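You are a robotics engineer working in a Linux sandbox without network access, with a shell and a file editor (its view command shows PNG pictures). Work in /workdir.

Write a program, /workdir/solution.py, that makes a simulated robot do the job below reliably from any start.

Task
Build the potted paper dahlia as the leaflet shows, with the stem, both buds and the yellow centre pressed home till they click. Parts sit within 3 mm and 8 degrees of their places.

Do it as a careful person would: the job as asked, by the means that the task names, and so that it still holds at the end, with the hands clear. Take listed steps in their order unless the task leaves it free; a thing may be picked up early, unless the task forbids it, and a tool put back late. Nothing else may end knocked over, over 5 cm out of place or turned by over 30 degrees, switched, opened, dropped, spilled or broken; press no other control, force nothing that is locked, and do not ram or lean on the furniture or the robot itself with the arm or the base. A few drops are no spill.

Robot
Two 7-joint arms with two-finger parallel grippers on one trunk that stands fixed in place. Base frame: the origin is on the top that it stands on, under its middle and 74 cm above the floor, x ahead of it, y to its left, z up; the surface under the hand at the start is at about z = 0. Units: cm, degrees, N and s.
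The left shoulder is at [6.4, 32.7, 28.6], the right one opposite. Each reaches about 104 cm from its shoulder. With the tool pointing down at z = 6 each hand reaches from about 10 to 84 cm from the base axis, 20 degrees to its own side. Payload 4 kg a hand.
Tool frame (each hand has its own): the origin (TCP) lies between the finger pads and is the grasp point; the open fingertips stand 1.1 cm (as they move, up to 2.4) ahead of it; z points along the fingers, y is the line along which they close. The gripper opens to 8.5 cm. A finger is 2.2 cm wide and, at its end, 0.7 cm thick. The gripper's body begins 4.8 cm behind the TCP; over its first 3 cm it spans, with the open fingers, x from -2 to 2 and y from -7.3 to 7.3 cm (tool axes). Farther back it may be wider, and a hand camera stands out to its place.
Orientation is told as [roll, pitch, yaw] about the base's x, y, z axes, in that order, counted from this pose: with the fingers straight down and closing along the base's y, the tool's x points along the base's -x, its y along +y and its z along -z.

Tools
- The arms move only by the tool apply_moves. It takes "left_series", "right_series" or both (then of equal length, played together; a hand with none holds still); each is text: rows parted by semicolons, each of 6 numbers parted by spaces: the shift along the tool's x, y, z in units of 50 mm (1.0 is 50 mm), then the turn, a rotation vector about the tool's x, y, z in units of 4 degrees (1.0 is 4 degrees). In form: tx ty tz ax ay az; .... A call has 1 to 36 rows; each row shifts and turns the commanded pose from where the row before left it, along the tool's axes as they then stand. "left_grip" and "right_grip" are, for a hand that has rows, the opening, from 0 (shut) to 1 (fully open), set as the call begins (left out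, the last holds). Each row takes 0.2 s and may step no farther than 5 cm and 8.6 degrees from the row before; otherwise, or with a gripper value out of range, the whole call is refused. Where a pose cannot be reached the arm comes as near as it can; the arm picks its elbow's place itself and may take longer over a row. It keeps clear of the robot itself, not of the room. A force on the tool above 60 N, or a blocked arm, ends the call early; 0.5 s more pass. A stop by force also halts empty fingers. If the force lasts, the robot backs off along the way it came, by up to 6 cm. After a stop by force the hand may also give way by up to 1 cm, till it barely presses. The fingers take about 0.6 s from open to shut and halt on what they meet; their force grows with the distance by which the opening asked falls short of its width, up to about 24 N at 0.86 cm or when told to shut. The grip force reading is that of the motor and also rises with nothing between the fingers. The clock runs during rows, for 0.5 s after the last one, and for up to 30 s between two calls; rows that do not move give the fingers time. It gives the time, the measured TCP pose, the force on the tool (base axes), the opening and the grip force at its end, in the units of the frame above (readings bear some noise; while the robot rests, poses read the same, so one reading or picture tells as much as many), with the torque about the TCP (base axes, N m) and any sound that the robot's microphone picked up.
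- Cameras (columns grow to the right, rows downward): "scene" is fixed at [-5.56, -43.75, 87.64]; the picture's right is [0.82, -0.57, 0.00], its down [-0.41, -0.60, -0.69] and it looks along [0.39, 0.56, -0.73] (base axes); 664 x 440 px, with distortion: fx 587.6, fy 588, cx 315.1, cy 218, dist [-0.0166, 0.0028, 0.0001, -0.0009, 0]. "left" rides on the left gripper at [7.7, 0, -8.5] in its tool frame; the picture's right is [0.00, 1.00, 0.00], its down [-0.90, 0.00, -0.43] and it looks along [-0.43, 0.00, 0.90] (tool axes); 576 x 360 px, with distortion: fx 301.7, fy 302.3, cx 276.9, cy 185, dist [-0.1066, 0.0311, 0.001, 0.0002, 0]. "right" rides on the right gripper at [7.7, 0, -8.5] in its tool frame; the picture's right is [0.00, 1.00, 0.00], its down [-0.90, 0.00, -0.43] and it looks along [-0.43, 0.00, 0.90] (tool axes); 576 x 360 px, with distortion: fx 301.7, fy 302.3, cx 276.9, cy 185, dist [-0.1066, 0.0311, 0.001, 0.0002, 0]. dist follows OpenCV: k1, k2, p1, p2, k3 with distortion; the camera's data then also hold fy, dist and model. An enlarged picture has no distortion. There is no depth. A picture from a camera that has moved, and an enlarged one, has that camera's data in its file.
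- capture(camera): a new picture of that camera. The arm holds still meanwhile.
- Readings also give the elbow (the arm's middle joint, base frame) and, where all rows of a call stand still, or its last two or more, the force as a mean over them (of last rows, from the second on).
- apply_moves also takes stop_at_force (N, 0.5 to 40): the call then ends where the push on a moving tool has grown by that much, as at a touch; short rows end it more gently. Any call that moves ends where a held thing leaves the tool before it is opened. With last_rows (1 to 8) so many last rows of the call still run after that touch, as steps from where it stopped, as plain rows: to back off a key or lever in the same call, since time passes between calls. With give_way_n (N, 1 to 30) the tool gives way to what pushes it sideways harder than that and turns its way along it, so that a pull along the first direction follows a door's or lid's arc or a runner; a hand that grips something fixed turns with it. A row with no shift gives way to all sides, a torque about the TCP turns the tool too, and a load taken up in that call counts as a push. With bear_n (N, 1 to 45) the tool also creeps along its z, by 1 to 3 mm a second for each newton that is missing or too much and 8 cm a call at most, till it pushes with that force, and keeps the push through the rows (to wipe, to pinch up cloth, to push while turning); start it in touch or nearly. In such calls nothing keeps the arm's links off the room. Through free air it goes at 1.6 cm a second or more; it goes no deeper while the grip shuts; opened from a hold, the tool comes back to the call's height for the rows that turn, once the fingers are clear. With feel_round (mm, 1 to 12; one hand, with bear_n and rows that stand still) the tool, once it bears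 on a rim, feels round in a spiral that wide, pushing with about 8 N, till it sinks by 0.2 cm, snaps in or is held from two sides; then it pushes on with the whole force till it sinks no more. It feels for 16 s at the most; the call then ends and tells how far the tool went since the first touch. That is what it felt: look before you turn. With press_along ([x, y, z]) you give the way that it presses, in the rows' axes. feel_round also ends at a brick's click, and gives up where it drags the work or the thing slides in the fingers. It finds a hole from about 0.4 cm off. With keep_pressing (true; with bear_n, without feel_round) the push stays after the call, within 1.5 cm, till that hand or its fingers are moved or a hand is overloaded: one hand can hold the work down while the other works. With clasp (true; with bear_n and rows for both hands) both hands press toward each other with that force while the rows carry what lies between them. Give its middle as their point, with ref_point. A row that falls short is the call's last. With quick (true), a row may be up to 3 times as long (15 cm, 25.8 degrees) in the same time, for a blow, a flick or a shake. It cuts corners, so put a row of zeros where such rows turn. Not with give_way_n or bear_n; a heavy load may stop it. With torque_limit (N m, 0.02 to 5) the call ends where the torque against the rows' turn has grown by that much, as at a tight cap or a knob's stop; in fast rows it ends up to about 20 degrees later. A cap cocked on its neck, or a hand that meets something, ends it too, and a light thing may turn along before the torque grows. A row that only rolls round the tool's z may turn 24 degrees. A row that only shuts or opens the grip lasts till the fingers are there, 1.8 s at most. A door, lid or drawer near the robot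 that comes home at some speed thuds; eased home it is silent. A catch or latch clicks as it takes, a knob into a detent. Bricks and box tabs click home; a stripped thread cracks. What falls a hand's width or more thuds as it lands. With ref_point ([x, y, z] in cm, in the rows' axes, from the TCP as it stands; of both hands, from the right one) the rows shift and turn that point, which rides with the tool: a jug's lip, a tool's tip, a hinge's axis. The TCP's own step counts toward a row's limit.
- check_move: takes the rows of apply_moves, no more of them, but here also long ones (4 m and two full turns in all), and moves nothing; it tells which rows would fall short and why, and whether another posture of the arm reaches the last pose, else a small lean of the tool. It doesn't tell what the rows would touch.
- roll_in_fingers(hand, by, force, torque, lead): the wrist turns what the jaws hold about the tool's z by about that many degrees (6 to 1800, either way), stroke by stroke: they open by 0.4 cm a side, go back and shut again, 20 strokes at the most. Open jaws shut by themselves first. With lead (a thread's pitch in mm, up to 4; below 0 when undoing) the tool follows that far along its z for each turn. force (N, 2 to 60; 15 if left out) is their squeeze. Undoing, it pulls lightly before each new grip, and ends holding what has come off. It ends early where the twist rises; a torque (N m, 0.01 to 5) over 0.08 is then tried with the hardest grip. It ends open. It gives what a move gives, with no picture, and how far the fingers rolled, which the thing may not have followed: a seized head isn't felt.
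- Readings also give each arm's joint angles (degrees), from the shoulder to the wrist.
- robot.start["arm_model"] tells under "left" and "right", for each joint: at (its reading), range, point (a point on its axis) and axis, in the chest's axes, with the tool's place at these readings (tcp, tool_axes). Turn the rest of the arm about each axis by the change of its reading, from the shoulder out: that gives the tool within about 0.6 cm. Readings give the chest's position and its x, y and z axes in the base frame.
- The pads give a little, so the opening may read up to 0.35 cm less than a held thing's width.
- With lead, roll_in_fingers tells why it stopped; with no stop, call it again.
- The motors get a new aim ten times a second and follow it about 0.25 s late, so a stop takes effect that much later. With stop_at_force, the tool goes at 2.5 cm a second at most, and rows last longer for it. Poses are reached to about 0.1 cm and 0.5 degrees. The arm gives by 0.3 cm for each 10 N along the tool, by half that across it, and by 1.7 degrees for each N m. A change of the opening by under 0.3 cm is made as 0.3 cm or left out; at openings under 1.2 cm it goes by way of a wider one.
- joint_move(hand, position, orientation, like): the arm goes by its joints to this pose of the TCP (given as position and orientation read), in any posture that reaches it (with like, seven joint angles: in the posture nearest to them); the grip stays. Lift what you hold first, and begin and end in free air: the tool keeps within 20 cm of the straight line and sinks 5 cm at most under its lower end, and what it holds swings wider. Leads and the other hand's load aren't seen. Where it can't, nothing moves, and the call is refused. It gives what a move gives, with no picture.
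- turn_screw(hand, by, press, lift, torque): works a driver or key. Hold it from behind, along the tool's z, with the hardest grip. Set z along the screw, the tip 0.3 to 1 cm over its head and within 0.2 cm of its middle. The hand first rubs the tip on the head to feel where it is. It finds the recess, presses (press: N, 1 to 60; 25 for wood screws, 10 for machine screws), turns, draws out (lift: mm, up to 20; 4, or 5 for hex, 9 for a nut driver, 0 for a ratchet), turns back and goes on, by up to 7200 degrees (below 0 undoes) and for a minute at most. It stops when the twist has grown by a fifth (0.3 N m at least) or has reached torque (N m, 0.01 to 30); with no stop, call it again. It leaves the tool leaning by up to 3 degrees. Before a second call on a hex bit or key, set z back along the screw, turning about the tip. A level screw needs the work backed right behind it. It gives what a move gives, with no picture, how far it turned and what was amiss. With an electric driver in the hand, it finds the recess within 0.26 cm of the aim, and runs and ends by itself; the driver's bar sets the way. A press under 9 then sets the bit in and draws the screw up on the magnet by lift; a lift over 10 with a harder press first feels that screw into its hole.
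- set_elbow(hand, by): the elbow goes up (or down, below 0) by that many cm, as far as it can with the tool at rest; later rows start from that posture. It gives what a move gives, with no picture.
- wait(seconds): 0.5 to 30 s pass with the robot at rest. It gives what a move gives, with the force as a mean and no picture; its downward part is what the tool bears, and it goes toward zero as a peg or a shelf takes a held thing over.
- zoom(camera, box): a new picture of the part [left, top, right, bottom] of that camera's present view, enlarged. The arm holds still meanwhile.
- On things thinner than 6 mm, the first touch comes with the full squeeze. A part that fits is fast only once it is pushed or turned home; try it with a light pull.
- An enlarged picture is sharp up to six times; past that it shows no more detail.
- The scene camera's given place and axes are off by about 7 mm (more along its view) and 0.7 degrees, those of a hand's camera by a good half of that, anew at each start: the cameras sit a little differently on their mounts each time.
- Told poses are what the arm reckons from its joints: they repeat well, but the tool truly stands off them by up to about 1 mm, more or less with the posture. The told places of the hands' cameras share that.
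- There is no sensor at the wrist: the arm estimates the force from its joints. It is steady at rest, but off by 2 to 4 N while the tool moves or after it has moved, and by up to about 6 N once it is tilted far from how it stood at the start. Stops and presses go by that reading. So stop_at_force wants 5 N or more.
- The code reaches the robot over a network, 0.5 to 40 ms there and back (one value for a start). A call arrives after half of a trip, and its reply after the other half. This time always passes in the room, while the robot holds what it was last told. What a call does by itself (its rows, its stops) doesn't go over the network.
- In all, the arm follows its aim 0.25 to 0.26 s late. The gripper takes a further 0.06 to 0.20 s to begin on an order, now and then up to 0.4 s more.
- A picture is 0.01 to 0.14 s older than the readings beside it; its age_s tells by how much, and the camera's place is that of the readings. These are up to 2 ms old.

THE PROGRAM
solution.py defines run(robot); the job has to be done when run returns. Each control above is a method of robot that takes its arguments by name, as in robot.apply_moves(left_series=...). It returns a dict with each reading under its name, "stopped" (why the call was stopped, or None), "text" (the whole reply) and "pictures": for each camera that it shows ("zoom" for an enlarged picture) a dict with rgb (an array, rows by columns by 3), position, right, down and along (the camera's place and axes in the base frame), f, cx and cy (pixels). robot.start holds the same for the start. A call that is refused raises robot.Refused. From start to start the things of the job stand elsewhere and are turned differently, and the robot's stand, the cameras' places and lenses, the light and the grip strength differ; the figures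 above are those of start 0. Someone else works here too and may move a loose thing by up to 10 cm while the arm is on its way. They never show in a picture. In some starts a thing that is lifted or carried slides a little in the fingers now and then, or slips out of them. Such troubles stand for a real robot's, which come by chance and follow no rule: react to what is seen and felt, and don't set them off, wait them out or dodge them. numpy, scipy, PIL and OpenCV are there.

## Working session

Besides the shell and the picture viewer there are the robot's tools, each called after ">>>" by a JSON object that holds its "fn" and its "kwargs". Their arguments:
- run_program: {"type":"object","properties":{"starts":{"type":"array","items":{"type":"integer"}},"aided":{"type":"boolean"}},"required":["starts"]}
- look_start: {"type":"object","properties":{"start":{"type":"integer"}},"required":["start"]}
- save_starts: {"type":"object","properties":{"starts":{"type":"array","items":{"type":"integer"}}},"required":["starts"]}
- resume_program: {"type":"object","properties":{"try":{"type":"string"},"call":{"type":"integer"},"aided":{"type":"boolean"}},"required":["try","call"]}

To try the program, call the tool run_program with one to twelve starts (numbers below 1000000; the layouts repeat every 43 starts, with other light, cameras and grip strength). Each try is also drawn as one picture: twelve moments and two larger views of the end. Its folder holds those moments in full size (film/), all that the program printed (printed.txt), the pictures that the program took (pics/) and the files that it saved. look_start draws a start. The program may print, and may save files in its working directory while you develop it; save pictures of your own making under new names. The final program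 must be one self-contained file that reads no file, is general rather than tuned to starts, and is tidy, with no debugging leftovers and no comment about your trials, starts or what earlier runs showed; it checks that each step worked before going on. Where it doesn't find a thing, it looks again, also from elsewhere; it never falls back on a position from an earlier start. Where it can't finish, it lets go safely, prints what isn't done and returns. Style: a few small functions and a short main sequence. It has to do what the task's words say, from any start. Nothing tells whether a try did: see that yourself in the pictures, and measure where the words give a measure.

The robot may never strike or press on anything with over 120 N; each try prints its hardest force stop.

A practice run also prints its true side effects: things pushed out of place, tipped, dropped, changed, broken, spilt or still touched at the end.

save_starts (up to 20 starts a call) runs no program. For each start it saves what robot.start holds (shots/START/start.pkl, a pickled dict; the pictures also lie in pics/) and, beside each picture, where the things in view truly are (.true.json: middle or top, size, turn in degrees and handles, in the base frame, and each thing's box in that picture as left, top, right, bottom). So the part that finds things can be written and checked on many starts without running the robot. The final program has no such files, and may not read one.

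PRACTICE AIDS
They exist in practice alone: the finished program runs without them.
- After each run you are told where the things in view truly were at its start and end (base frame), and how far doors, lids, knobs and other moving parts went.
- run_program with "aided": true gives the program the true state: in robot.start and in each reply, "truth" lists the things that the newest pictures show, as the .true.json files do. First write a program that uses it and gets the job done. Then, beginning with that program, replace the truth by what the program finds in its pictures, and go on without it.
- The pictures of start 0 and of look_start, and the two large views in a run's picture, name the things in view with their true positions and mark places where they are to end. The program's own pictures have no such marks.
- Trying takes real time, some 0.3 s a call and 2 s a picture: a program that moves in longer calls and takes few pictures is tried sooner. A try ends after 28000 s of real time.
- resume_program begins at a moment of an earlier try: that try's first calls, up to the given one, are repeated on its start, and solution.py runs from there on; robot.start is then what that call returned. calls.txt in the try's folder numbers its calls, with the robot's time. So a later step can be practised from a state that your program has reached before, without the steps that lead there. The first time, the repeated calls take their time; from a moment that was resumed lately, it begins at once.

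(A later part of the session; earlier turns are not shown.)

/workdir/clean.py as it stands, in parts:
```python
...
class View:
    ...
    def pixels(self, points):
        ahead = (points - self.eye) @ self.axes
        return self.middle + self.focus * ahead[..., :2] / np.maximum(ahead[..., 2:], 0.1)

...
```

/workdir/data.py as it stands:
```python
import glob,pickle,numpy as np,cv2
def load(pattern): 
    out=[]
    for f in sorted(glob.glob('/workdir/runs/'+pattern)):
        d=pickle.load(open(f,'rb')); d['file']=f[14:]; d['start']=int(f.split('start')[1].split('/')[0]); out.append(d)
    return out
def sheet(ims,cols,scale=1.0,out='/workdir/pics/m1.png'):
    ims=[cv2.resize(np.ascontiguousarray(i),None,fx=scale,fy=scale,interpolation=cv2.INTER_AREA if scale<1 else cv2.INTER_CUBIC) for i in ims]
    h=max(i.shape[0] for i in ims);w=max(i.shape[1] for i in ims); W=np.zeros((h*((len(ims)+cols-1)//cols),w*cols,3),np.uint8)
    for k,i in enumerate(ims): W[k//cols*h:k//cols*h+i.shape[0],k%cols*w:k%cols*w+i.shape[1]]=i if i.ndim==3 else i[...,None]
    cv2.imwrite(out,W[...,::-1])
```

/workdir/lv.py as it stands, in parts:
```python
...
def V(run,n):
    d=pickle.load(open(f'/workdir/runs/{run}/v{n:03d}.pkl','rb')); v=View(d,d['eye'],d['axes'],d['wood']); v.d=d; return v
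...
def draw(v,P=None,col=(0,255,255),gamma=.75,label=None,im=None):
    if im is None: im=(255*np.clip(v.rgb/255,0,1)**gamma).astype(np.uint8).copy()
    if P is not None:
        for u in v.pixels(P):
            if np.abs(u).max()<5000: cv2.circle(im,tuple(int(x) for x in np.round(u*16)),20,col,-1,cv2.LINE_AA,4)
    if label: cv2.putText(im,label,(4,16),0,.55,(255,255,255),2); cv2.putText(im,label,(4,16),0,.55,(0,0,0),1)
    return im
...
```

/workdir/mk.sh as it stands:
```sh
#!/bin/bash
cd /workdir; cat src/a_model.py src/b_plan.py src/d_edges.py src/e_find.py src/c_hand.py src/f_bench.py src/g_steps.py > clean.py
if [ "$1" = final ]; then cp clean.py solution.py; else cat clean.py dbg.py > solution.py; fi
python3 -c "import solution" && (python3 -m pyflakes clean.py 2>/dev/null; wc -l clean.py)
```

```bash
cd /workdir && ./mk.sh; for s in 3 6 11 41 8; do echo == $s; sed -n '/EXP dropped/,$p' runs/040_start$s/log.txt | grep -E "measure.*stem" | head -4 | cut -c1-150; done; cat > t22.py <<'EOF'
from lv import *
import sys
ims=[]
for r in sys.argv[2:]:
    best=None
    for f in sorted(glob.glob(f'runs/{r}/v*.pkl'))[::-1][:70]:
        d=pickle.load(open(f,'rb'))
        if d['f']>400 or d.get('wood') is None: continue
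        T=[t for t in d.get('truth') or [] if t['name']==sys.argv[1]]
        if not T: continue
        v=V(r,int(f[-7:-4])); p=v.pixels(np.array(T[0]['centre'])); s=np.linalg.norm(p-(288,150))
        if best is None or s<best[0]: best=(s,v,p,T[0],f[-7:-4])
    s,v,p,t,n=best; x,y=p.astype(int); im=cv2.copyMakeBorder(draw(v),90,90,90,90,0)[y:y+180,x:x+180]
    ims.append(draw(v,im=cv2.resize(im,None,fx=2,fy=2,interpolation=cv2.INTER_CUBIC),label=f"{r[4:]} v{n} tilt {t['tilt']}"))
sheet(ims,5,1)
EOF
python t22.py "dahlia stem" 040_start3 040_start6 040_start11 040_start41 040_start8
```

```text
1168 clean.py
== 3
[ 69   99] measure v45 left stem 0.5 q 0.10 mid (26.73 -2.13 8.60) tilt 0 az -180 ERR (-16.97 39.47 4.90) tilt 88 yaw 0.0
[ 70   99] measure v46 left stem 0.5 q 0.11 mid (27.64 8.47 8.60) tilt 0 az -180 ERR (-16.06 50.07 4.90) tilt 88 yaw 0.0
[ 71   99] measure v47 left stem 0.5 q 0.10 mid (21.18 -2.30 8.60) tilt 0 az -180 ERR (-22.52 39.30 4.90) tilt 88 yaw 0.0
[ 72   99] measure v48 left stem 0.5 q 0.11 mid (23.07 10.12 8.60) tilt 0 az -180 ERR (-20.63 51.72 4.90) tilt 88 yaw 0.0
== 6
[ 89  131] measure v46 left stem 0.5 q 0.07 mid (25.26 16.62 8.60) tilt 0 az -180 ERR (-13.44 42.42 7.70) tilt 88 yaw -32.0
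[ 90  131] measure v47 left stem 0.5 q 0.09 mid (23.37 22.72 8.59) tilt 0 az -180 ERR (-15.33 48.52 7.69) tilt 88 yaw -32.0
[ 91  131] measure v48 left stem 0.5 q 0.06 mid (36.18 22.38 8.60) tilt 0 az -180 ERR (-2.52 48.18 7.70) tilt 88 yaw -32.0
[ 92  131] measure v49 left stem 0.5 q 0.12 mid (32.45 26.99 8.60) tilt 0 az -180 ERR (-6.25 52.79 7.70) tilt 88 yaw -32.0
== 11
[ 90  171] measure v47 left stem 0.5 q 0.12 mid (36.14 24.60 0.88) tilt 88 az 97 ERR (-5.66 33.80 -2.82) tilt 88 yaw 179.0
[ 91  171] measure v48 left stem 0.5 q 0.10 mid (16.13 8.40 0.88) tilt 88 az 39 ERR (-25.67 17.60 -2.82) tilt 88 yaw 179.0
[ 92  171] measure v49 left stem 0.5 q 0.12 mid (35.56 34.68 0.88) tilt 88 az 100 ERR (-6.24 43.88 -2.82) tilt 88 yaw 179.0
[ 93  171] measure v50 left stem 0.5 q 0.17 mid (22.51 29.21 0.87) tilt 88 az -4 ERR (-19.29 38.41 -2.83) tilt 88 yaw 179.0
== 41
[107  153] measure v62 left stem 0.5 q 0.13 mid (34.55 -3.52 8.60) tilt 0 az -180 ERR (7.45 12.48 7.80) tilt 88 yaw -163.0
[108  153] measure v63 left stem 0.5 q 0.14 mid (43.00 5.98 8.60) tilt 0 az -180 ERR (15.90 21.98 7.80) tilt 88 yaw -163.0
[109  153] measure v64 left stem 0.5 q 0.08 mid (34.64 37.35 8.60) tilt 0 az -180 ERR (7.54 53.35 7.80) tilt 88 yaw -163.0
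[110  153] measure v65 left stem 0.5 q 0.12 mid (35.41 38.69 0.87) tilt 88 az 108 ERR (8.31 54.69 0.07) tilt 88 yaw -163.0
== 8
[ 53   84] measure v27 left stem 0.5 q 0.11 mid (38.78 34.56 8.61) tilt 0 az -180 ERR (-22.82 39.06 2.01) tilt 36 yaw -81.0
[ 54   84] measure v28 left stem 0.5 q 0.11 mid (38.21 24.29 0.87) tilt 88 az 28 ERR (-23.39 28.79 -5.73) tilt 36 yaw -81.0
[ 55   84] measure v29 left stem 0.5 q 0.12 mid (34.89 29.60 0.88) tilt 88 az 39 ERR (-26.71 34.10 -5.72) tilt 36 yaw -81.0
[ 56   84] measure v30 left stem 0.5 q 0.09 mid (45.20 8.03 0.88) tilt 88 az 105 ERR (-16.40 12.53 -5.72) tilt 36 yaw -81.0
```

View /workdir/pics/m1.png

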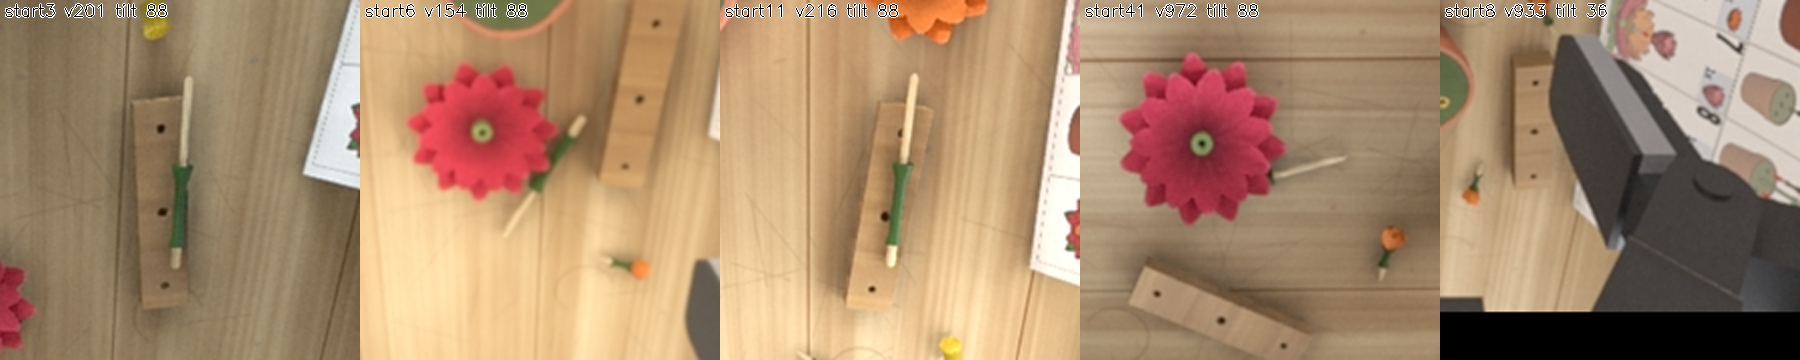

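```bash
cd /workdir && cat mk.sh && wc -l src/*.py && cat src/g_steps.py
```

```text
#!/bin/bash
cd /workdir; cat src/a_model.py src/b_plan.py src/d_edges.py src/e_find.py src/c_hand.py src/f_bench.py src/g_steps.py > clean.py
if [ "$1" = final ]; then cp clean.py solution.py; else cat clean.py dbg.py > solution.py; fi
python3 -c "import solution" && (python3 -m pyflakes clean.py 2>/dev/null; wc -l clean.py)
  125 src/a_model.py
  177 src/b_plan.py
  160 src/c_hand.py
  193 src/d_edges.py
   94 src/e_find.py
  129 src/f_bench.py
  290 src/g_steps.py
 1168 total
# ---------------------------------------------------------------- taking, moving and building in

# A held part: the grasp, its pose in the tool when it was taken and when it was last seen, and where it lay.
Load = namedtuple("Load", "kind grasp taken held origin")


def tool_pose(axes, held, goal):
    """The pose of the tool, turned the least from `axes`, at which a part held so is at a goal."""
    axes = swing(axes @ held.axis, goal.axis) @ axes
    return goal.foot - axes @ held.foot, axes


def check_grip(hand):
    """Measures how the part lies in the fingers: it may have shifted as they shut, and slid down since."""
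    kind, grip, (position, axes) = hand.load.kind, hand.load.grasp.grip, hand.pose()
    taken, seen = (Pose(position + axes @ held.foot, axes @ held.axis) for held in (hand.load.taken, hand.load.held))
    view, pivot = hand.look(outline(kind, taken), 1.8), taken.at(grip.hold)
    aside = np.cross(unit(taken.at(grip.hold / 2) - view.eye), axes[:, 1])
    pads = axes[:, 1]
    free = freedoms([0.05 * pads, (0.05 if kind is STEM else 0.15) * aside, 0.25 * UP],
                    [(1.5 if kind is STEM else 4) * pads, (2.5 if grip.frail else 0.8) * np.cross(pads, taken.axis)])
    slides = np.arange(0, 4, 0.5) if kind is STEM else [0, 0]
    guesses = [seen] + [Pose(taken.at(-slide * taken.axis[2]), taken.axis) for slide in slides]
    pose, match = max((fit_round(view, SHAPES[kind], guess, pivot, free) for guess in guesses), key=lambda f: f[1])
    if match < 0.15:
        raise Trouble(f"the {kind.name} does not lie in the fingers as it should")
    if match > 0.24:
        hand.load = hand.load._replace(held=Pose((pose.foot - position) @ axes, pose.axis @ axes))


def take(bench, part, grasp):
    """Takes a part from the table and lifts it to cruising height; gives the hand."""
    kind, (_, grip, held, visit) = part.kind, grasp
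    bench.tried[visit.side, held.axis.tobytes()] += 1
    bench.loose.remove(part)
    hand, pose, way = bench.use(visit.side), part.pose, unit(visit.path[4] - visit.path[5])
    hand.approach(visit, grip.opening)
    for slack, least, distance in ((0.3, GOOD_MATCH, 4), (0.15, 0.22, 3)):
        pose, match = measure(hand, kind, pose, slack)
        if match < least:
            raise Trouble(f"the {kind.name} is no longer where it was")
        position, axes = tool_pose(visit.axes, held, pose)
        hand.move(position + distance * way, axes)
    sink = 0.5 if kind in (LEAF, LARGE, MEDIUM) else 0  # round a short hub, the fingertips go down onto the paper
    if hand.touch(position + 0.8 * way, step=0.5) > 0.3 or hand.touch(position - sink * way) > 0.4 + sink:
        raise Trouble(f"something is in the way of the fingers at the {kind.name}")
    if hand.reply["stopped"]:
        hand.follow(hand.aim[0] + (-0.3 if sink else 0.05) * way, axes, 0.5)
    gap = hand.squeeze(grip.width) if grip.frail else hand.grip(0)
    if abs(gap - grip.width + 0.1) > 0.45:
        raise Trouble(f"the fingers missed the {kind.name}")
    held = Pose((pose.foot - hand.pose()[0]) @ axes, held.axis)
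    hand.load = Load(kind, grasp, held, held, pose)
    hand.move(position + 4 * way, step=1.5)
    hand.move(visit.path[3::-1])
    return hand


def carry(hand, goals, posts):
    """Brings the held part to 10 cm from the goal that is easiest to reach; gives that goal and the visit."""
    load = hand.load
    visits = [plan_visit(hand.side, load.kind, load.grasp.grip.release(), load.held, goal, posts) for goal in goals]
    goal, visit = min(zip(goals, visits), key=lambda plan: plan[1].cost)
    if not np.isfinite(visit.cost):
        raise Trouble(f"the {load.kind.name} can't be brought to its place as it is held")
    hand.approach(visit)
    return goal, visit


def let_go(hand):
    grip, hand.load = hand.load.grasp.grip, None
    hand.grip(grip.release())


def put_down(bench, hand, spot, visit):
    """From 10 cm above a spot, sets the held part down on the table."""
    position, axes = tool_pose(hand.aim[1], hand.load.held, spot)
    way = unit(visit.path[4] - visit.path[5])
    hand.move(position + 4 * way, axes)
    if hand.touch(position + 0.8 * way, step=0.5) < 0.3:
        hand.touch(position - 0.1 * way)
    let_go(hand)
    hand.move(hand.aim[0] + 4 * way, step=1.5)
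    hand.move(visit.path[3::-1], gap=FULL_GAP)
    bench.scan(hand)


def fresh_grasps(bench, part, grips, done):
    """The ways to take a part once so many others are in; those that have been tried in vain cost more."""
    grasps = plan_grasps(part.kind, grips, part.pose, bench.posts(done, part))
    return [g._replace(cost=g.cost + 4 * bench.tried[g.visit.side, g.held.axis.tobytes()]) for g in grasps]


def plan_part(bench, part, done):
    """The best grasp for building in a part once so many others are in."""
    kind, grasps = part.kind, fresh_grasps(bench, part, part.kind.grips, done)
    return plan_transfer(kind, grasps, bench.seats(kind), bench.posts_at_seat(kind, done, part))


def free_spots(bench, part):
    """Poses on open table from which a part could be built in, the roomiest first."""
    kind, done = part.kind, max(ORDER.index(part.kind), bench.done)
    posts = [(x, y, radius, 0, 30) for x, y, radius, _, _ in bench.posts(done, part) + bench.posts(bench.done, part)]
    places = np.stack(np.meshgrid(np.arange(22, 50, 3.0), np.arange(-39, 40, 3.0), 0), -1).reshape(-1, 3)
    room = np.minimum(clearance(places + UP, max(kind.radius, kind.length / 2), posts + ROBOT_POSTS), 7)
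    room -= np.linalg.norm(places - (35, bench.pot[1] / 2, 0), axis=1) / 15
    middle = part.pose.at(kind.length / 2) * (1, 1, 0)
    for place in places[np.argsort(-room)[:12:2]]:
        for spin in turn(UP, [0, 60, -60, 120, -120, 180] if part.pose.lies() else [0]):
            spot = Pose(place + spin @ (part.pose.foot - middle), spin @ part.pose.axis)
            if plan_part(bench, Part(kind, spot), done).cost < 19:
                yield spot


def make_room(bench):
    """Moves each part that could not be built in from where it lies, when its turn comes, onto open table."""
    for part in list(bench.loose):
        kind, posts = part.kind, bench.posts(bench.done, part)
        if kind is STEM and not part.pose.lies():
            continue
        if plan_part(bench, part, max(ORDER.index(kind), bench.done)).cost > 25:
            grasps = fresh_grasps(bench, part, kind.spare_grips or kind.grips, bench.done)
            for spot in free_spots(bench, part) if grasps else ():
                grasp = plan_transfer(kind, grasps, [spot], posts)
                if np.isfinite(grasp.cost):
                    hand = take(bench, part, grasp)
                    put_down(bench, hand, *carry(hand, [spot], posts))
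                    break


def sight_seat(bench, hand, seat, mouth):
    """Measures where the socket or the dowel's tip is, from just above it; gives the seat below it.

    A held ring hides the dowel, so the hand steps aside with it where there is room.
    """
    kind = hand.load.kind
    tip, (hover, axes) = np.r_[seat.foot[:2], mouth], hand.aim
    views = [] if kind in RINGS else [hand.look(tip, 2)]
    for side in (1, -1) if kind in RINGS else ():
        place, load = tip - axes @ (6.5, 10.5 * side, 8.5), load_balls(kind, hand.load.held) + (0, 0, 0, 1)
        path = np.array([[hover, place, place]])
        if np.isfinite(best_visit(hand.side, path, axes[None], 2, bench.posts(bench.done), load).cost):
            if hand.follow(place, axes, 3.5):
                views.append(hand.look([tip, seat.foot], 1.8))
            hand.move(hover)
    if not views:
        return seat
    shape, free = SOCKETS.get(kind) or dowel(kind.seat), freedoms([0.35 * X, 0.35 * Y])
    fits = [fit_round(view, shape, Pose(tip * (1, 1, 0), UP), tip, free) for view in views]
    places = [pose.foot for pose, match in fits if match > 0.15]
    if not places:
        raise Trouble("the pot is no longer where it was")
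    return Pose(np.mean(places, 0) + kind.seat * UP, UP)


def enter(bench, hand, seat):
    """Gets the held part into its socket, or onto the dowel, and as far down as it goes freely; the stem goes home."""
    kind = hand.load.kind
    mouth = POT.length if kind in (STEM, BUD) else DOWEL_TOP
    depth = mouth - kind.seat
    play = depth - 1.5 if kind in RINGS else 0.4  # a ring that binds on the dowel slides down once it is let go
    hand.clicked = False
    for attempt in range(4):
        position, axes = tool_pose(hand.aim[1], hand.load.held, seat)
        hand.move(hand.aim[0], axes)
        if hand.touch(position + (depth + 3) * UP, step=0.5) > 0.5:
            raise Trouble("something is in the way above the pot")
        expected, seat = seat, sight_seat(bench, hand, seat, mouth)
        bench.pot = bench.pot + seat.foot - expected.foot
        check_grip(hand)
        position, axes = tool_pose(hand.aim[1], hand.load.held, seat)
        hand.move(position + (depth + 0.6) * UP, axes, step=1.5)
        lowest = position + (depth - 1 if kind in (BUD, CENTRE) else 0) * UP
        hand.touch(lowest)
        if hand.read("position")[2] > position[2] + depth - 0.5 and attempt:
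            hand.press(8, rows=3, feel_round=5)
        if hand.read("position")[2] < position[2] + depth - 0.5:
            if kind is STEM or hand.read("position")[2] > lowest[2] + 0.4:
                hand.press(30 if kind is STEM else 8)
            if hand.clicked if kind is STEM else hand.read("position")[2] < lowest[2] + play:
                return seat
        hand.move(np.r_[hand.aim[0][:2], position[2] + depth + 1.5], step=1.5)
    raise Trouble(f"the {kind.name} does not go in")


def press_home(hand, kind, seat):
    """Presses on a part that stands in its place, with the lowest spot of the shut fingers, till it clicks."""
    axes = hand.aim[1]
    corner = -1.1 * np.clip(4 * axes[2, 0], -1, 1), 0, fingertip(0) - axes[2, 0] ** 2
    position = seat.at(kind.length) - axes @ corner
    hand.move(position + 2.5 * UP, step=1.5)
    hand.grip(0)
    hand.touch(position - 0.6 * UP)
    for force in (18, 24, 30) if hand.reply["stopped"] else ():
        hand.press(force)
        if hand.clicked:
            return hand.move(hand.aim[0] + 2 * UP, step=1.5)
    raise Trouble(f"the {kind.name} does not click home")


def fetch_and_set(bench, kind):
    """Fetches a part and sets it in its place; gives that place."""
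    bench.find(kind)
    make_room(bench)
    bench.find(kind)
    plans = [(part, plan_part(bench, part, bench.done)) for part in bench.loose if part.kind is kind]
    part, grasp = min(plans, key=lambda plan: plan[1].cost)
    if not np.isfinite(grasp.cost):
        raise Trouble(f"no hand can bring the {kind.name} to its place")
    hand = take(bench, part, grasp)
    check_grip(hand)
    seat, visit = carry(hand, bench.seats(kind), bench.posts_at_seat(kind, bench.done))
    seat = enter(bench, hand, seat)
    let_go(hand)
    if kind in (BUD, CENTRE):
        press_home(hand, kind, seat)
    else:
        hand.move(hand.aim[0] + 8 * UP, step=1.5)
    hand.move(visit.path[3::-1])
    return seat


def finish_in_place(bench, kind):
    """Looks whether a part that has left the fingers stands in its place; if so, presses it home and gives the place."""
    grip, posts = kind.grips[0], bench.posts_at_seat(kind, bench.done)
    for seat in bench.seats(kind):
        above = Pose(seat.at(3.0 * (kind is STEM)), UP)
        visit = min((plan_visit(side, kind, grip.release(), held, above, posts)
                     for held in grip.poses() for side in (1, -1)), key=lambda visit: visit.cost // 5)
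        hand = bench.use(visit.side)
        hand.approach(visit, FULL_GAP)
        pose, match = measure(hand, kind, Pose(seat.at(0.2), UP), 0.2, rise=0.2)
        found = match > 0.22 and placements([hand.look()], marks_round(kind, UP)[:1], pose.foot[None], [0])[0].any()
        if found and kind not in RINGS:
            hand.clicked = False
            hand.grip(0)
            press_home(hand, kind, pose)
        hand.move(visit.path[3::-1])
        if found:
            return pose
    return None


def build_in(bench, kind):
    """Builds in the next part."""
    if bench.pot is None:
        bench.find(POT)
    seat = bench.tried and bench.lacks(kind) and finish_in_place(bench, kind) or fetch_and_set(bench, kind)
    bench.sockets.discard(round((seat.foot - bench.pot) @ bench.row / SOCKET_PITCH))
    bench.done += 1
    bench.tried.clear()


def clear_hands(bench):
    """Puts back what a hand still holds, and lifts both hands clear."""
    for hand in bench.hands.values():
        if hand.load:
            hand.approach(hand.load.grasp.visit)
            put_down(bench, hand, hand.load.origin, hand.load.grasp.visit)
        elif hand.aim[0][2] < CRUISE - 11:
            hand.grip(np.clip(hand.read("finger_gap") + 0.7, 2.4, FULL_GAP))
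        hand.rise()


def persist(bench, kind):
    """Builds in a part, taking stock anew after each mishap; false if it can't be done."""
    for attempt in range(6):
        try:
            if attempt or not bench.done:
                clear_hands(bench)
                bench.survey()
            build_in(bench, kind)
            return True
        except Trouble as trouble:
            print(trouble)
    return False


def run(robot):
    bench = Bench(robot)
    while bench.done < len(ORDER) and persist(bench, ORDER[bench.done]):
        pass
    try:
        clear_hands(bench)
        for hand in bench.hands.values():
            hand.park()
    except Trouble as trouble:
        print(trouble)
    if bench.done < len(ORDER):
        print("not built in:", ", ".join(kind.name for kind in ORDER[bench.done:]))
```

```bash
cd /workdir && cat src/a_model.py src/b_plan.py
```

```text
"""Builds the potted paper dahlia: stem, two buds, four rings and the centre, in the leaflet's order.

Lengths are in cm, angles in degrees, forces in N; places are in the robot's base frame.
"""
from collections import Counter, namedtuple
from dataclasses import dataclass
from typing import NamedTuple

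import cv2
import numpy as np
from scipy.optimize import least_squares
from scipy.spatial.transform import Rotation

X, Y, UP = np.eye(3)


def unit(v):
    return v / np.linalg.norm(v, axis=-1, keepdims=True)


def turn(axis, degrees):
    """Rotation matrices about one axis."""
    angles = np.radians(np.asarray(degrees, float))
    return Rotation.from_rotvec(angles.reshape(-1, 1) * axis).as_matrix().reshape(angles.shape + (3, 3))


def swing(a, b):
    """The shortest rotation that takes direction a to direction b."""
    normal = np.cross(a, b)
    size = np.linalg.norm(normal)
    return turn(normal / max(size, 1e-9), np.degrees(np.arctan2(size, a @ b)))


def frame(first, hint):
    """Axes of which the first is given and the second is as near to the hint as can be."""
    third = unit(np.cross(first, hint))
    return np.c_[first, np.cross(third, first), third]


# ---------------------------------------------------------------- the parts

class Trouble(Exception):
    """A step did not work out."""


class Pose(NamedTuple):
    """Of a round part: the middle of its lower end, and the way to its top."""
    foot: np.ndarray
    axis: np.ndarray

    def at(self, heights):
        return self.foot + np.multiply.outer(heights, self.axis)

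    def lies(self):
        return abs(self.axis[2]) < 0.6


@dataclass(eq=False)
class Grip:
    """A way for the fingers to hold a part."""
    hold: float         # this point of its axis ...
    at: np.ndarray      # ... goes to this point of the tool: one for all of the axes, or one for each
    width: float
    opening: float
    axes: np.ndarray    # the directions that its axis may have in the tool, the best first
    frail: bool = False

    def poses(self):
        """The poses that the part may have in the tool."""
        return [Pose(foot, axis) for foot, axis in zip(self.at - self.hold * self.axes, self.axes)]

    def release(self):
        return max(self.width + 0.6, 2.4)


@dataclass(eq=False)
class Kind:
    """A kind of part: its size, the height of its foot when home, and the grips to build it in or just to move it."""
    name: str
    length: float
    radius: float
    seat: float
    grips: tuple = ()
    spare_grips: tuple = ()


def leaning(*degrees):
    return turn(Y, degrees) @ -UP


def by_hub(top, depth):
    """The fingertips reach so deep over the top of a ring's hub; when they lean, their lower corners do."""
    leans = np.array([0, -16, 16, -24, -32, -40])  # leaning far the other way, the camera would not see over the petals
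    tips = np.outer(np.sign(leans), 0.85 * X) + (0, 0, 2.37)
    return Grip(top, tips + depth * leaning(*leans), 1.8, 2.35, leaning(*leans))


def by_head(*leans):
    """The pads take the head of a lying bud, the nearer to their lower corners the more they lean over the table."""
    at = np.outer(np.array(leans) - 79 * np.sign(leans), X / 100) + (0, 0, 1.55)
    return Grip(5.25, at, 2.45, 3.6, leaning(*leans), True)


ACROSS = leaning(-79, 79, -65, 65, -95, 95, -55, 55, -110, 110, -45, 45, -125, 125)
LENGTHWISE = np.array([(0, 0.9945, -0.105), (0, -0.9945, -0.105)])
POT = Kind("pot", 7.5, 5.65, 0)
STEM = Kind("stem", 15.8, 0.9, 5.4, (Grip(12.3, (0, 0, 0), 0.6, 4.0, leaning(0, 8, -8, 16, -16)),
                                     Grip(6.0, (-0.4, 0, 1.85), 1.0, 3.0, leaning(50, 40, 60))),
            (Grip(6.0, (0, 0, 1.75), 1.0, 3.0, ACROSS),))
BUD = Kind("bud", 6.3, 1.25, 5.7, (by_head(-68, -76, -60, 50, 40, 32, 24, 60),),
           (Grip(5.25, (0, 0, 1.55), 2.45, 3.6, ACROSS, True), Grip(2.9, (0, 0, 1.85), 1.0, 2.2, ACROSS[:6]),
            Grip(3.15, (0.6, 0, 1.2), 6.3, 7.4, LENGTHWISE, True)))
LEAF = Kind("leaf ring", 1.3, 8.2, 14.5, (by_hub(1.3, 0.75),))
LARGE = Kind("large ring", 2.7, 7.4, 15.8, (by_hub(1.4, 0.62),))
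MEDIUM = Kind("medium ring", 3.2, 5.3, 17.2, (by_hub(1.4, 0.5),))
SMALL = Kind("small ring", 3.2, 2.6, 18.6,
             (Grip(1.4, (0, 0, 1.9), 4.95, 6.2, leaning(0, -8, 8, -16, -24, -32, -40), True),))
CENTRE = Kind("centre", 2.8, 1.1, 20.0, (Grip(2.2, (-0.5, 0, 1.75), 2.2, 3.4, leaning(-70, -78, -62)),),
              (Grip(1.8, (0, 0, 1.75), 2.2, 3.4, ACROSS), Grip(1.4, (0.3, 0, 1.6), 2.8, 4.0, LENGTHWISE)))
ORDER = STEM, BUD, BUD, LEAF, LARGE, MEDIUM, SMALL, CENTRE
RINGS = LEAF, LARGE, MEDIUM, SMALL
SOCKET_PITCH = 3.0
DOWEL_TOP = STEM.seat + STEM.length


# ---------------------------------------------------------------- choosing a hand and a posture

UPPER_ARM, FOREARM, WRIST = 42.08, 31.44, 30.95
JOINT_LOW = np.array([-175, -126, -175, 8, -175, 5, -175])
JOINT_HIGH = np.array([175, 126, 175, 145, 175, 117, 175])
SWIVELS = np.arange(-45.0, 46, 15)
CRUISE = 39.0  # height of the tool on long ways
PARK = np.array([22.0, 58.0, 40.0])
CAMERA = np.array([7.7, 0, -8.5]), turn(Y, -25.5) @ turn(UP, 90)  # its place and axes on the tool, as built
# Balls (x, y, z, radius) that cover the gripper's body, its camera and the wrist, in the tool's axes.
HAND_BALLS = np.array([[0, 0, -6.6, 2.2], [0, 4.6, -6, 2.2], [0, -4.6, -6, 2.2], [0, 0, -11, 4.2],
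                       [7.2, 0, -10, 2.8], [5.3, 3, -14.5, 2.8], [5.3, -3, -14.5, 2.8], [-3.5, 0, -10, 2.7],
                       [0, 0, -16, 4.6], [0, 0, -21, 4.6], [0, 0, -26, 4.8], [0, 0, -31, 5.2]])
# Obstacles are posts, that is upright cylinders (x, y, radius, bottom, top). These are the mast and the pedestals.
ROBOT_POSTS = [(0, 0, 4.5, 0, 12), (-7, 0, 5, 0, 70), (6, 33, 4.8, 0, 35), (6, -33, 4.8, 0, 35)]
TABLE_POST = (0, 0, 500, -50, 0)
Visit = namedtuple("Visit", "cost side path axes joints")  # the path runs from cruising height down to the pose
Grasp = namedtuple("Grasp", "cost grip held visit")        # held is the part's pose in the tool's axes


def by_cost(plan):
    return plan.cost


def shoulder(side):
    return np.array([6.0, 33.0 * side, 28.58])


def arm_postures(side, position, axes, swivel):
    """Joint angles for poses of the tool and a swivel of the elbow, and the elbow's place."""
    w = position - WRIST * axes[..., 2] - shoulder(side)
    bend = np.arccos(np.clip(((w ** 2).sum(-1) - UPPER_ARM ** 2 - FOREARM ** 2) / (2 * UPPER_ARM * FOREARM), -1, 1))
    roll = np.radians(swivel) * side + 0 * bend
    out, on = FOREARM * np.sin(bend), UPPER_ARM + FOREARM * np.cos(bend)
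    reach = np.sqrt(np.maximum(w[..., 0] ** 2 + w[..., 1] ** 2 - (out * np.sin(roll)) ** 2, 0))
    pitch = np.degrees(np.arctan2(reach, w[..., 2]) - np.arctan2(out * np.cos(roll), on))
    yaw = np.degrees(np.arctan2(w[..., 1], w[..., 0]) - np.arctan2(out * np.sin(roll), reach))
    roll, bend = np.degrees(roll), np.where(reach > 10, np.degrees(bend), 0)
    upper = turn(UP, yaw) @ turn(Y, pitch)
    m = np.swapaxes(upper @ turn(UP, roll) @ turn(Y, bend), -1, -2) @ axes @ np.diag([-1.0, -1.0, 1.0])
    wrist = np.degrees([side * np.arctan2(m[..., 1, 2], m[..., 0, 2]), np.arccos(np.clip(m[..., 2, 2], -1, 1)),
                        side * np.arctan2(m[..., 2, 1], -m[..., 2, 0])])
    return np.stack([-side * yaw, pitch, side * roll, bend, *wrist], -1), shoulder(side) + UPPER_ARM * upper[..., 2]


def tool_at(side, joints):
    """The pose of the tool at these joint angles."""
    yaw, pitch, roll, bend, *wrist = joints * (-side, 1, side, 1, side, 1, side)
    upper = turn(UP, yaw) @ turn(Y, pitch)
    fore = upper @ turn(UP, roll) @ turn(Y, bend)
    axes = fore @ turn(UP, wrist[0]) @ turn(Y, wrist[1]) @ turn(UP, wrist[2] + 180)
    return shoulder(side) + UPPER_ARM * upper[:, 2] + FOREARM * fore[:, 2] + WRIST * axes[:, 2], axes


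def fingertip(gap):
    """How far the fingertips stand ahead of the tool's origin."""
    return np.sqrt(5.715 ** 2 - (gap / 2 - 0.5) ** 2) - 3.33


def finger_balls(gap):
    """Balls that cover both fingers at this opening, and the space between them."""
    one = np.array([[0.7, 0.35, -0.4, 0.4], [-0.7, 0.35, -0.4, 0.4], [0, 0.6, -2.0, 0.9], [0, 1.2, -3.7, 1.3],
                    [0, 2.0, -5.5, 1.8]]) + [0, gap / 2, fingertip(gap), 0]
    return np.r_[one, one * [1, -1, 1, 1], one[2:4] * [1, 0, 1, 1]]


def load_balls(kind, held):
    """Balls that cover a held part and the camera's line of sight to its foot."""
    if kind in RINGS:
        rim = turn(held.axis, np.arange(0, 360, 30)) @ unit(np.cross(held.axis, X))
        return np.c_[held.at(1) + rim * (kind.radius - 1), np.full(12, 0.7)]
    centres = np.r_[held.at(np.linspace(0.5, kind.length - 1, 4)), np.linspace(held.foot, CAMERA[0], 9)[1:-2]]
    return np.c_[centres, np.full(10, 0.7)]


def clearance(centres, radii, posts):
    """The free room round each ball."""
    x, y, radius, bottom, top = np.array(posts, np.float32).T
    centres = centres.astype(np.float32)[..., None]
    across = np.hypot(centres[..., 0, :] - x, centres[..., 1, :] - y) - radius
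    along = np.maximum(bottom - centres[..., 2, :], centres[..., 2, :] - top)
    outside = np.hypot(np.maximum(across, 0), np.maximum(along, 0))
    return (outside + np.minimum(np.maximum(across, along), 0)).min(-1) - radii


def ways_down(side, position, axes, way, height):
    """Paths from cruising height down to poses of the tool: along `way`, but kept within easy reach higher up."""
    low = position[:, 2:]
    rises = np.linspace(np.maximum(height - low, 11), 10 + 0 * low, 4)
    upper = position + way / way[..., 2:] * rises
    wrist = upper - WRIST * axes[..., 2] - shoulder(side)
    reach, rise = np.linalg.norm(wrist[..., :2], axis=-1, keepdims=True), np.minimum(wrist[..., 2:], 55)
    easy = np.clip(reach, np.linspace(27, 0, 4)[:, None, None], np.sqrt(69.0 ** 2 - rise ** 2) - np.maximum(rise - 38, 0))
    upper[:3] += (wrist * [1, 1, 0] * (easy / reach - 1))[:3]
    return np.stack([*upper, position + 4 * way, position], 1)


def best_visit(side, paths, axes, gap, posts, load):
    """The path that keeps the joints farthest from their limits and the hand farthest from the obstacles."""
    joints, elbow = arm_postures(side, paths[:, None], axes[:, None, None], SWIVELS[:, None])
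    margin = np.minimum(joints - JOINT_LOW, JOINT_HIGH - joints).min((-1, -2))
    twist = np.abs(np.diff(joints, axis=-2)).max((-1, -2))

    def placed(balls, places=paths):
        return places[:, :, None] + np.einsum("nij,kj->nki", axes, balls[:, :3])[:, None], balls[:, 3]

    robot = ROBOT_POSTS + [(6, -33 * side, 6.5, 28, 75), (PARK[0], -PARK[1] * side, 11, 35, 80)]  # with the other arm
    posts = [TABLE_POST] + robot + posts
    centres, radii = placed(HAND_BALLS)
    upper_arm = shoulder(side) + (elbow - shoulder(side))[..., None, :] * np.linspace(0.15, 0.75, 4)[:, None]
    wrist = centres[:, None, :, -1]
    room = np.linalg.norm(centres[:, None, :, 3:, None] - upper_arm[..., None, :, :], axis=-1) - radii[3:, None] - 5
    room = np.minimum(room.min((-1, -2, -3)), clearance(centres, radii, posts).min((-1, -2))[:, None])
    room = np.minimum(room, clearance(np.linspace(elbow, wrist, 4)[:-1], 5, robot).min((0, -1)))
    swept = np.concatenate([*np.linspace(paths[:, :-2], paths[:, 1:-1], 3, endpoint=False), paths[:, -2:]], 1)
    tight = np.minimum(clearance(*placed(finger_balls(gap), swept), posts).min((-1, -2)),
                       clearance(*placed(load, swept[:, :-1]), posts).min((-1, -2)) / 2)
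    cost = (np.maximum(22 - margin, 0) ** 2 / 60 + np.abs(SWIVELS) / 30 + np.maximum(twist - 30, 0) / 5
            + np.maximum(3 - room, 0) ** 2 + 20 * np.maximum(0.3 - tight, 0)[:, None]
            + np.maximum(-wrist[..., 0].min(-1) - 3, 0) ** 2 / 12)
    cost[(margin < 3) | (room < 0.3) | (tight < -0.1)[:, None]] = np.inf
    i, j = np.unravel_index(cost.argmin(), cost.shape)
    return Visit(cost[i, j], side, paths[i], axes[i], joints[i, j, 0])


def plan_visit(side, kind, gap, held, pose, posts):
    """The best way, of all round the part's axis, for one hand to have a part, held so, at a pose."""
    if pose.lies():
        axes = turn(pose.axis, [0, -10, 10] * 2) @ frame(pose.axis, -UP) @ frame(held.axis, UP + X / 99).T
        ways = np.r_[unit(0.2 * UP - axes[:3, :, 2]), [UP] * 3]
    else:
        axes = turn(pose.axis, np.arange(0, 360, 15)) @ frame(pose.axis, X) @ frame(held.axis, Y).T
        ways = np.tile(pose.axis, (len(axes), 1))
        if kind in RINGS and pose.foot[2] < 1 and held.axis[0]:  # aslant, a ring comes out from under the flower
            axes, ways = np.r_[axes, axes], np.r_[ways, -axes[:, :, 2]]
    paths = ways_down(side, pose.foot - axes @ held.foot, axes, ways, CRUISE + 6 * (kind is STEM))
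    return best_visit(side, paths, axes, gap, posts, load_balls(kind, held))


def plan_grasps(kind, grips, pose, posts):
    """Every way to take a part with one of these grips."""
    for side in (1, -1):
        for grip in grips:
            for rank, held in enumerate(grip.poses(), 4 * grips.index(grip)):
                visit = plan_visit(side, kind, grip.opening, held, pose, posts)
                if np.isfinite(visit.cost):
                    yield Grasp(visit.cost + 1.2 * rank, grip, held, visit)


def plan_transfer(kind, grasps, goals, posts):
    """The best of these grasps for bringing the part to one of the goals with the same hand, at the whole cost."""
    best = Grasp(np.inf, None, None, None)
    for grasp in sorted(grasps, key=by_cost):
        if grasp.cost < best.cost:
            side, gap = grasp.visit.side, grasp.grip.release()
            visits = [plan_visit(side, kind, gap, grasp.held, goal, posts) for goal in goals]
            best = min(best, grasp._replace(cost=grasp.cost + min(visits, key=by_cost).cost), key=by_cost)
    return best


def part_posts(kind, pose):
    if pose.lies():
        return [(x, y, kind.radius, 0, z + kind.radius) for x, y, z in pose.at(np.arange(0.8, kind.length, 1.3))]
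    return [(*pose.foot[:2], kind.radius, *sorted(pose.at([0, kind.length])[:, 2]))]


def block_posts(centre, along):
    return [(*(centre + s * along + t * np.cross(UP, along))[:2], 1.1, 0, 2.8)
            for s in np.linspace(-8.2, 8.2, 14) for t in (-1.15, 1.15)]


def leaflet_posts(middle, back):
    """The leaflet stands on an edge with this middle and leans back."""
    return [(*(middle + s * np.cross(UP, back) + depth * back)[:2], 1.8, 0, min(2 * depth - 1, 26.5))
            for depth in (1.8, 4, 6.5, 9, 11.5, 14) for s in np.linspace(-19.8, 19.8, 15)]
```

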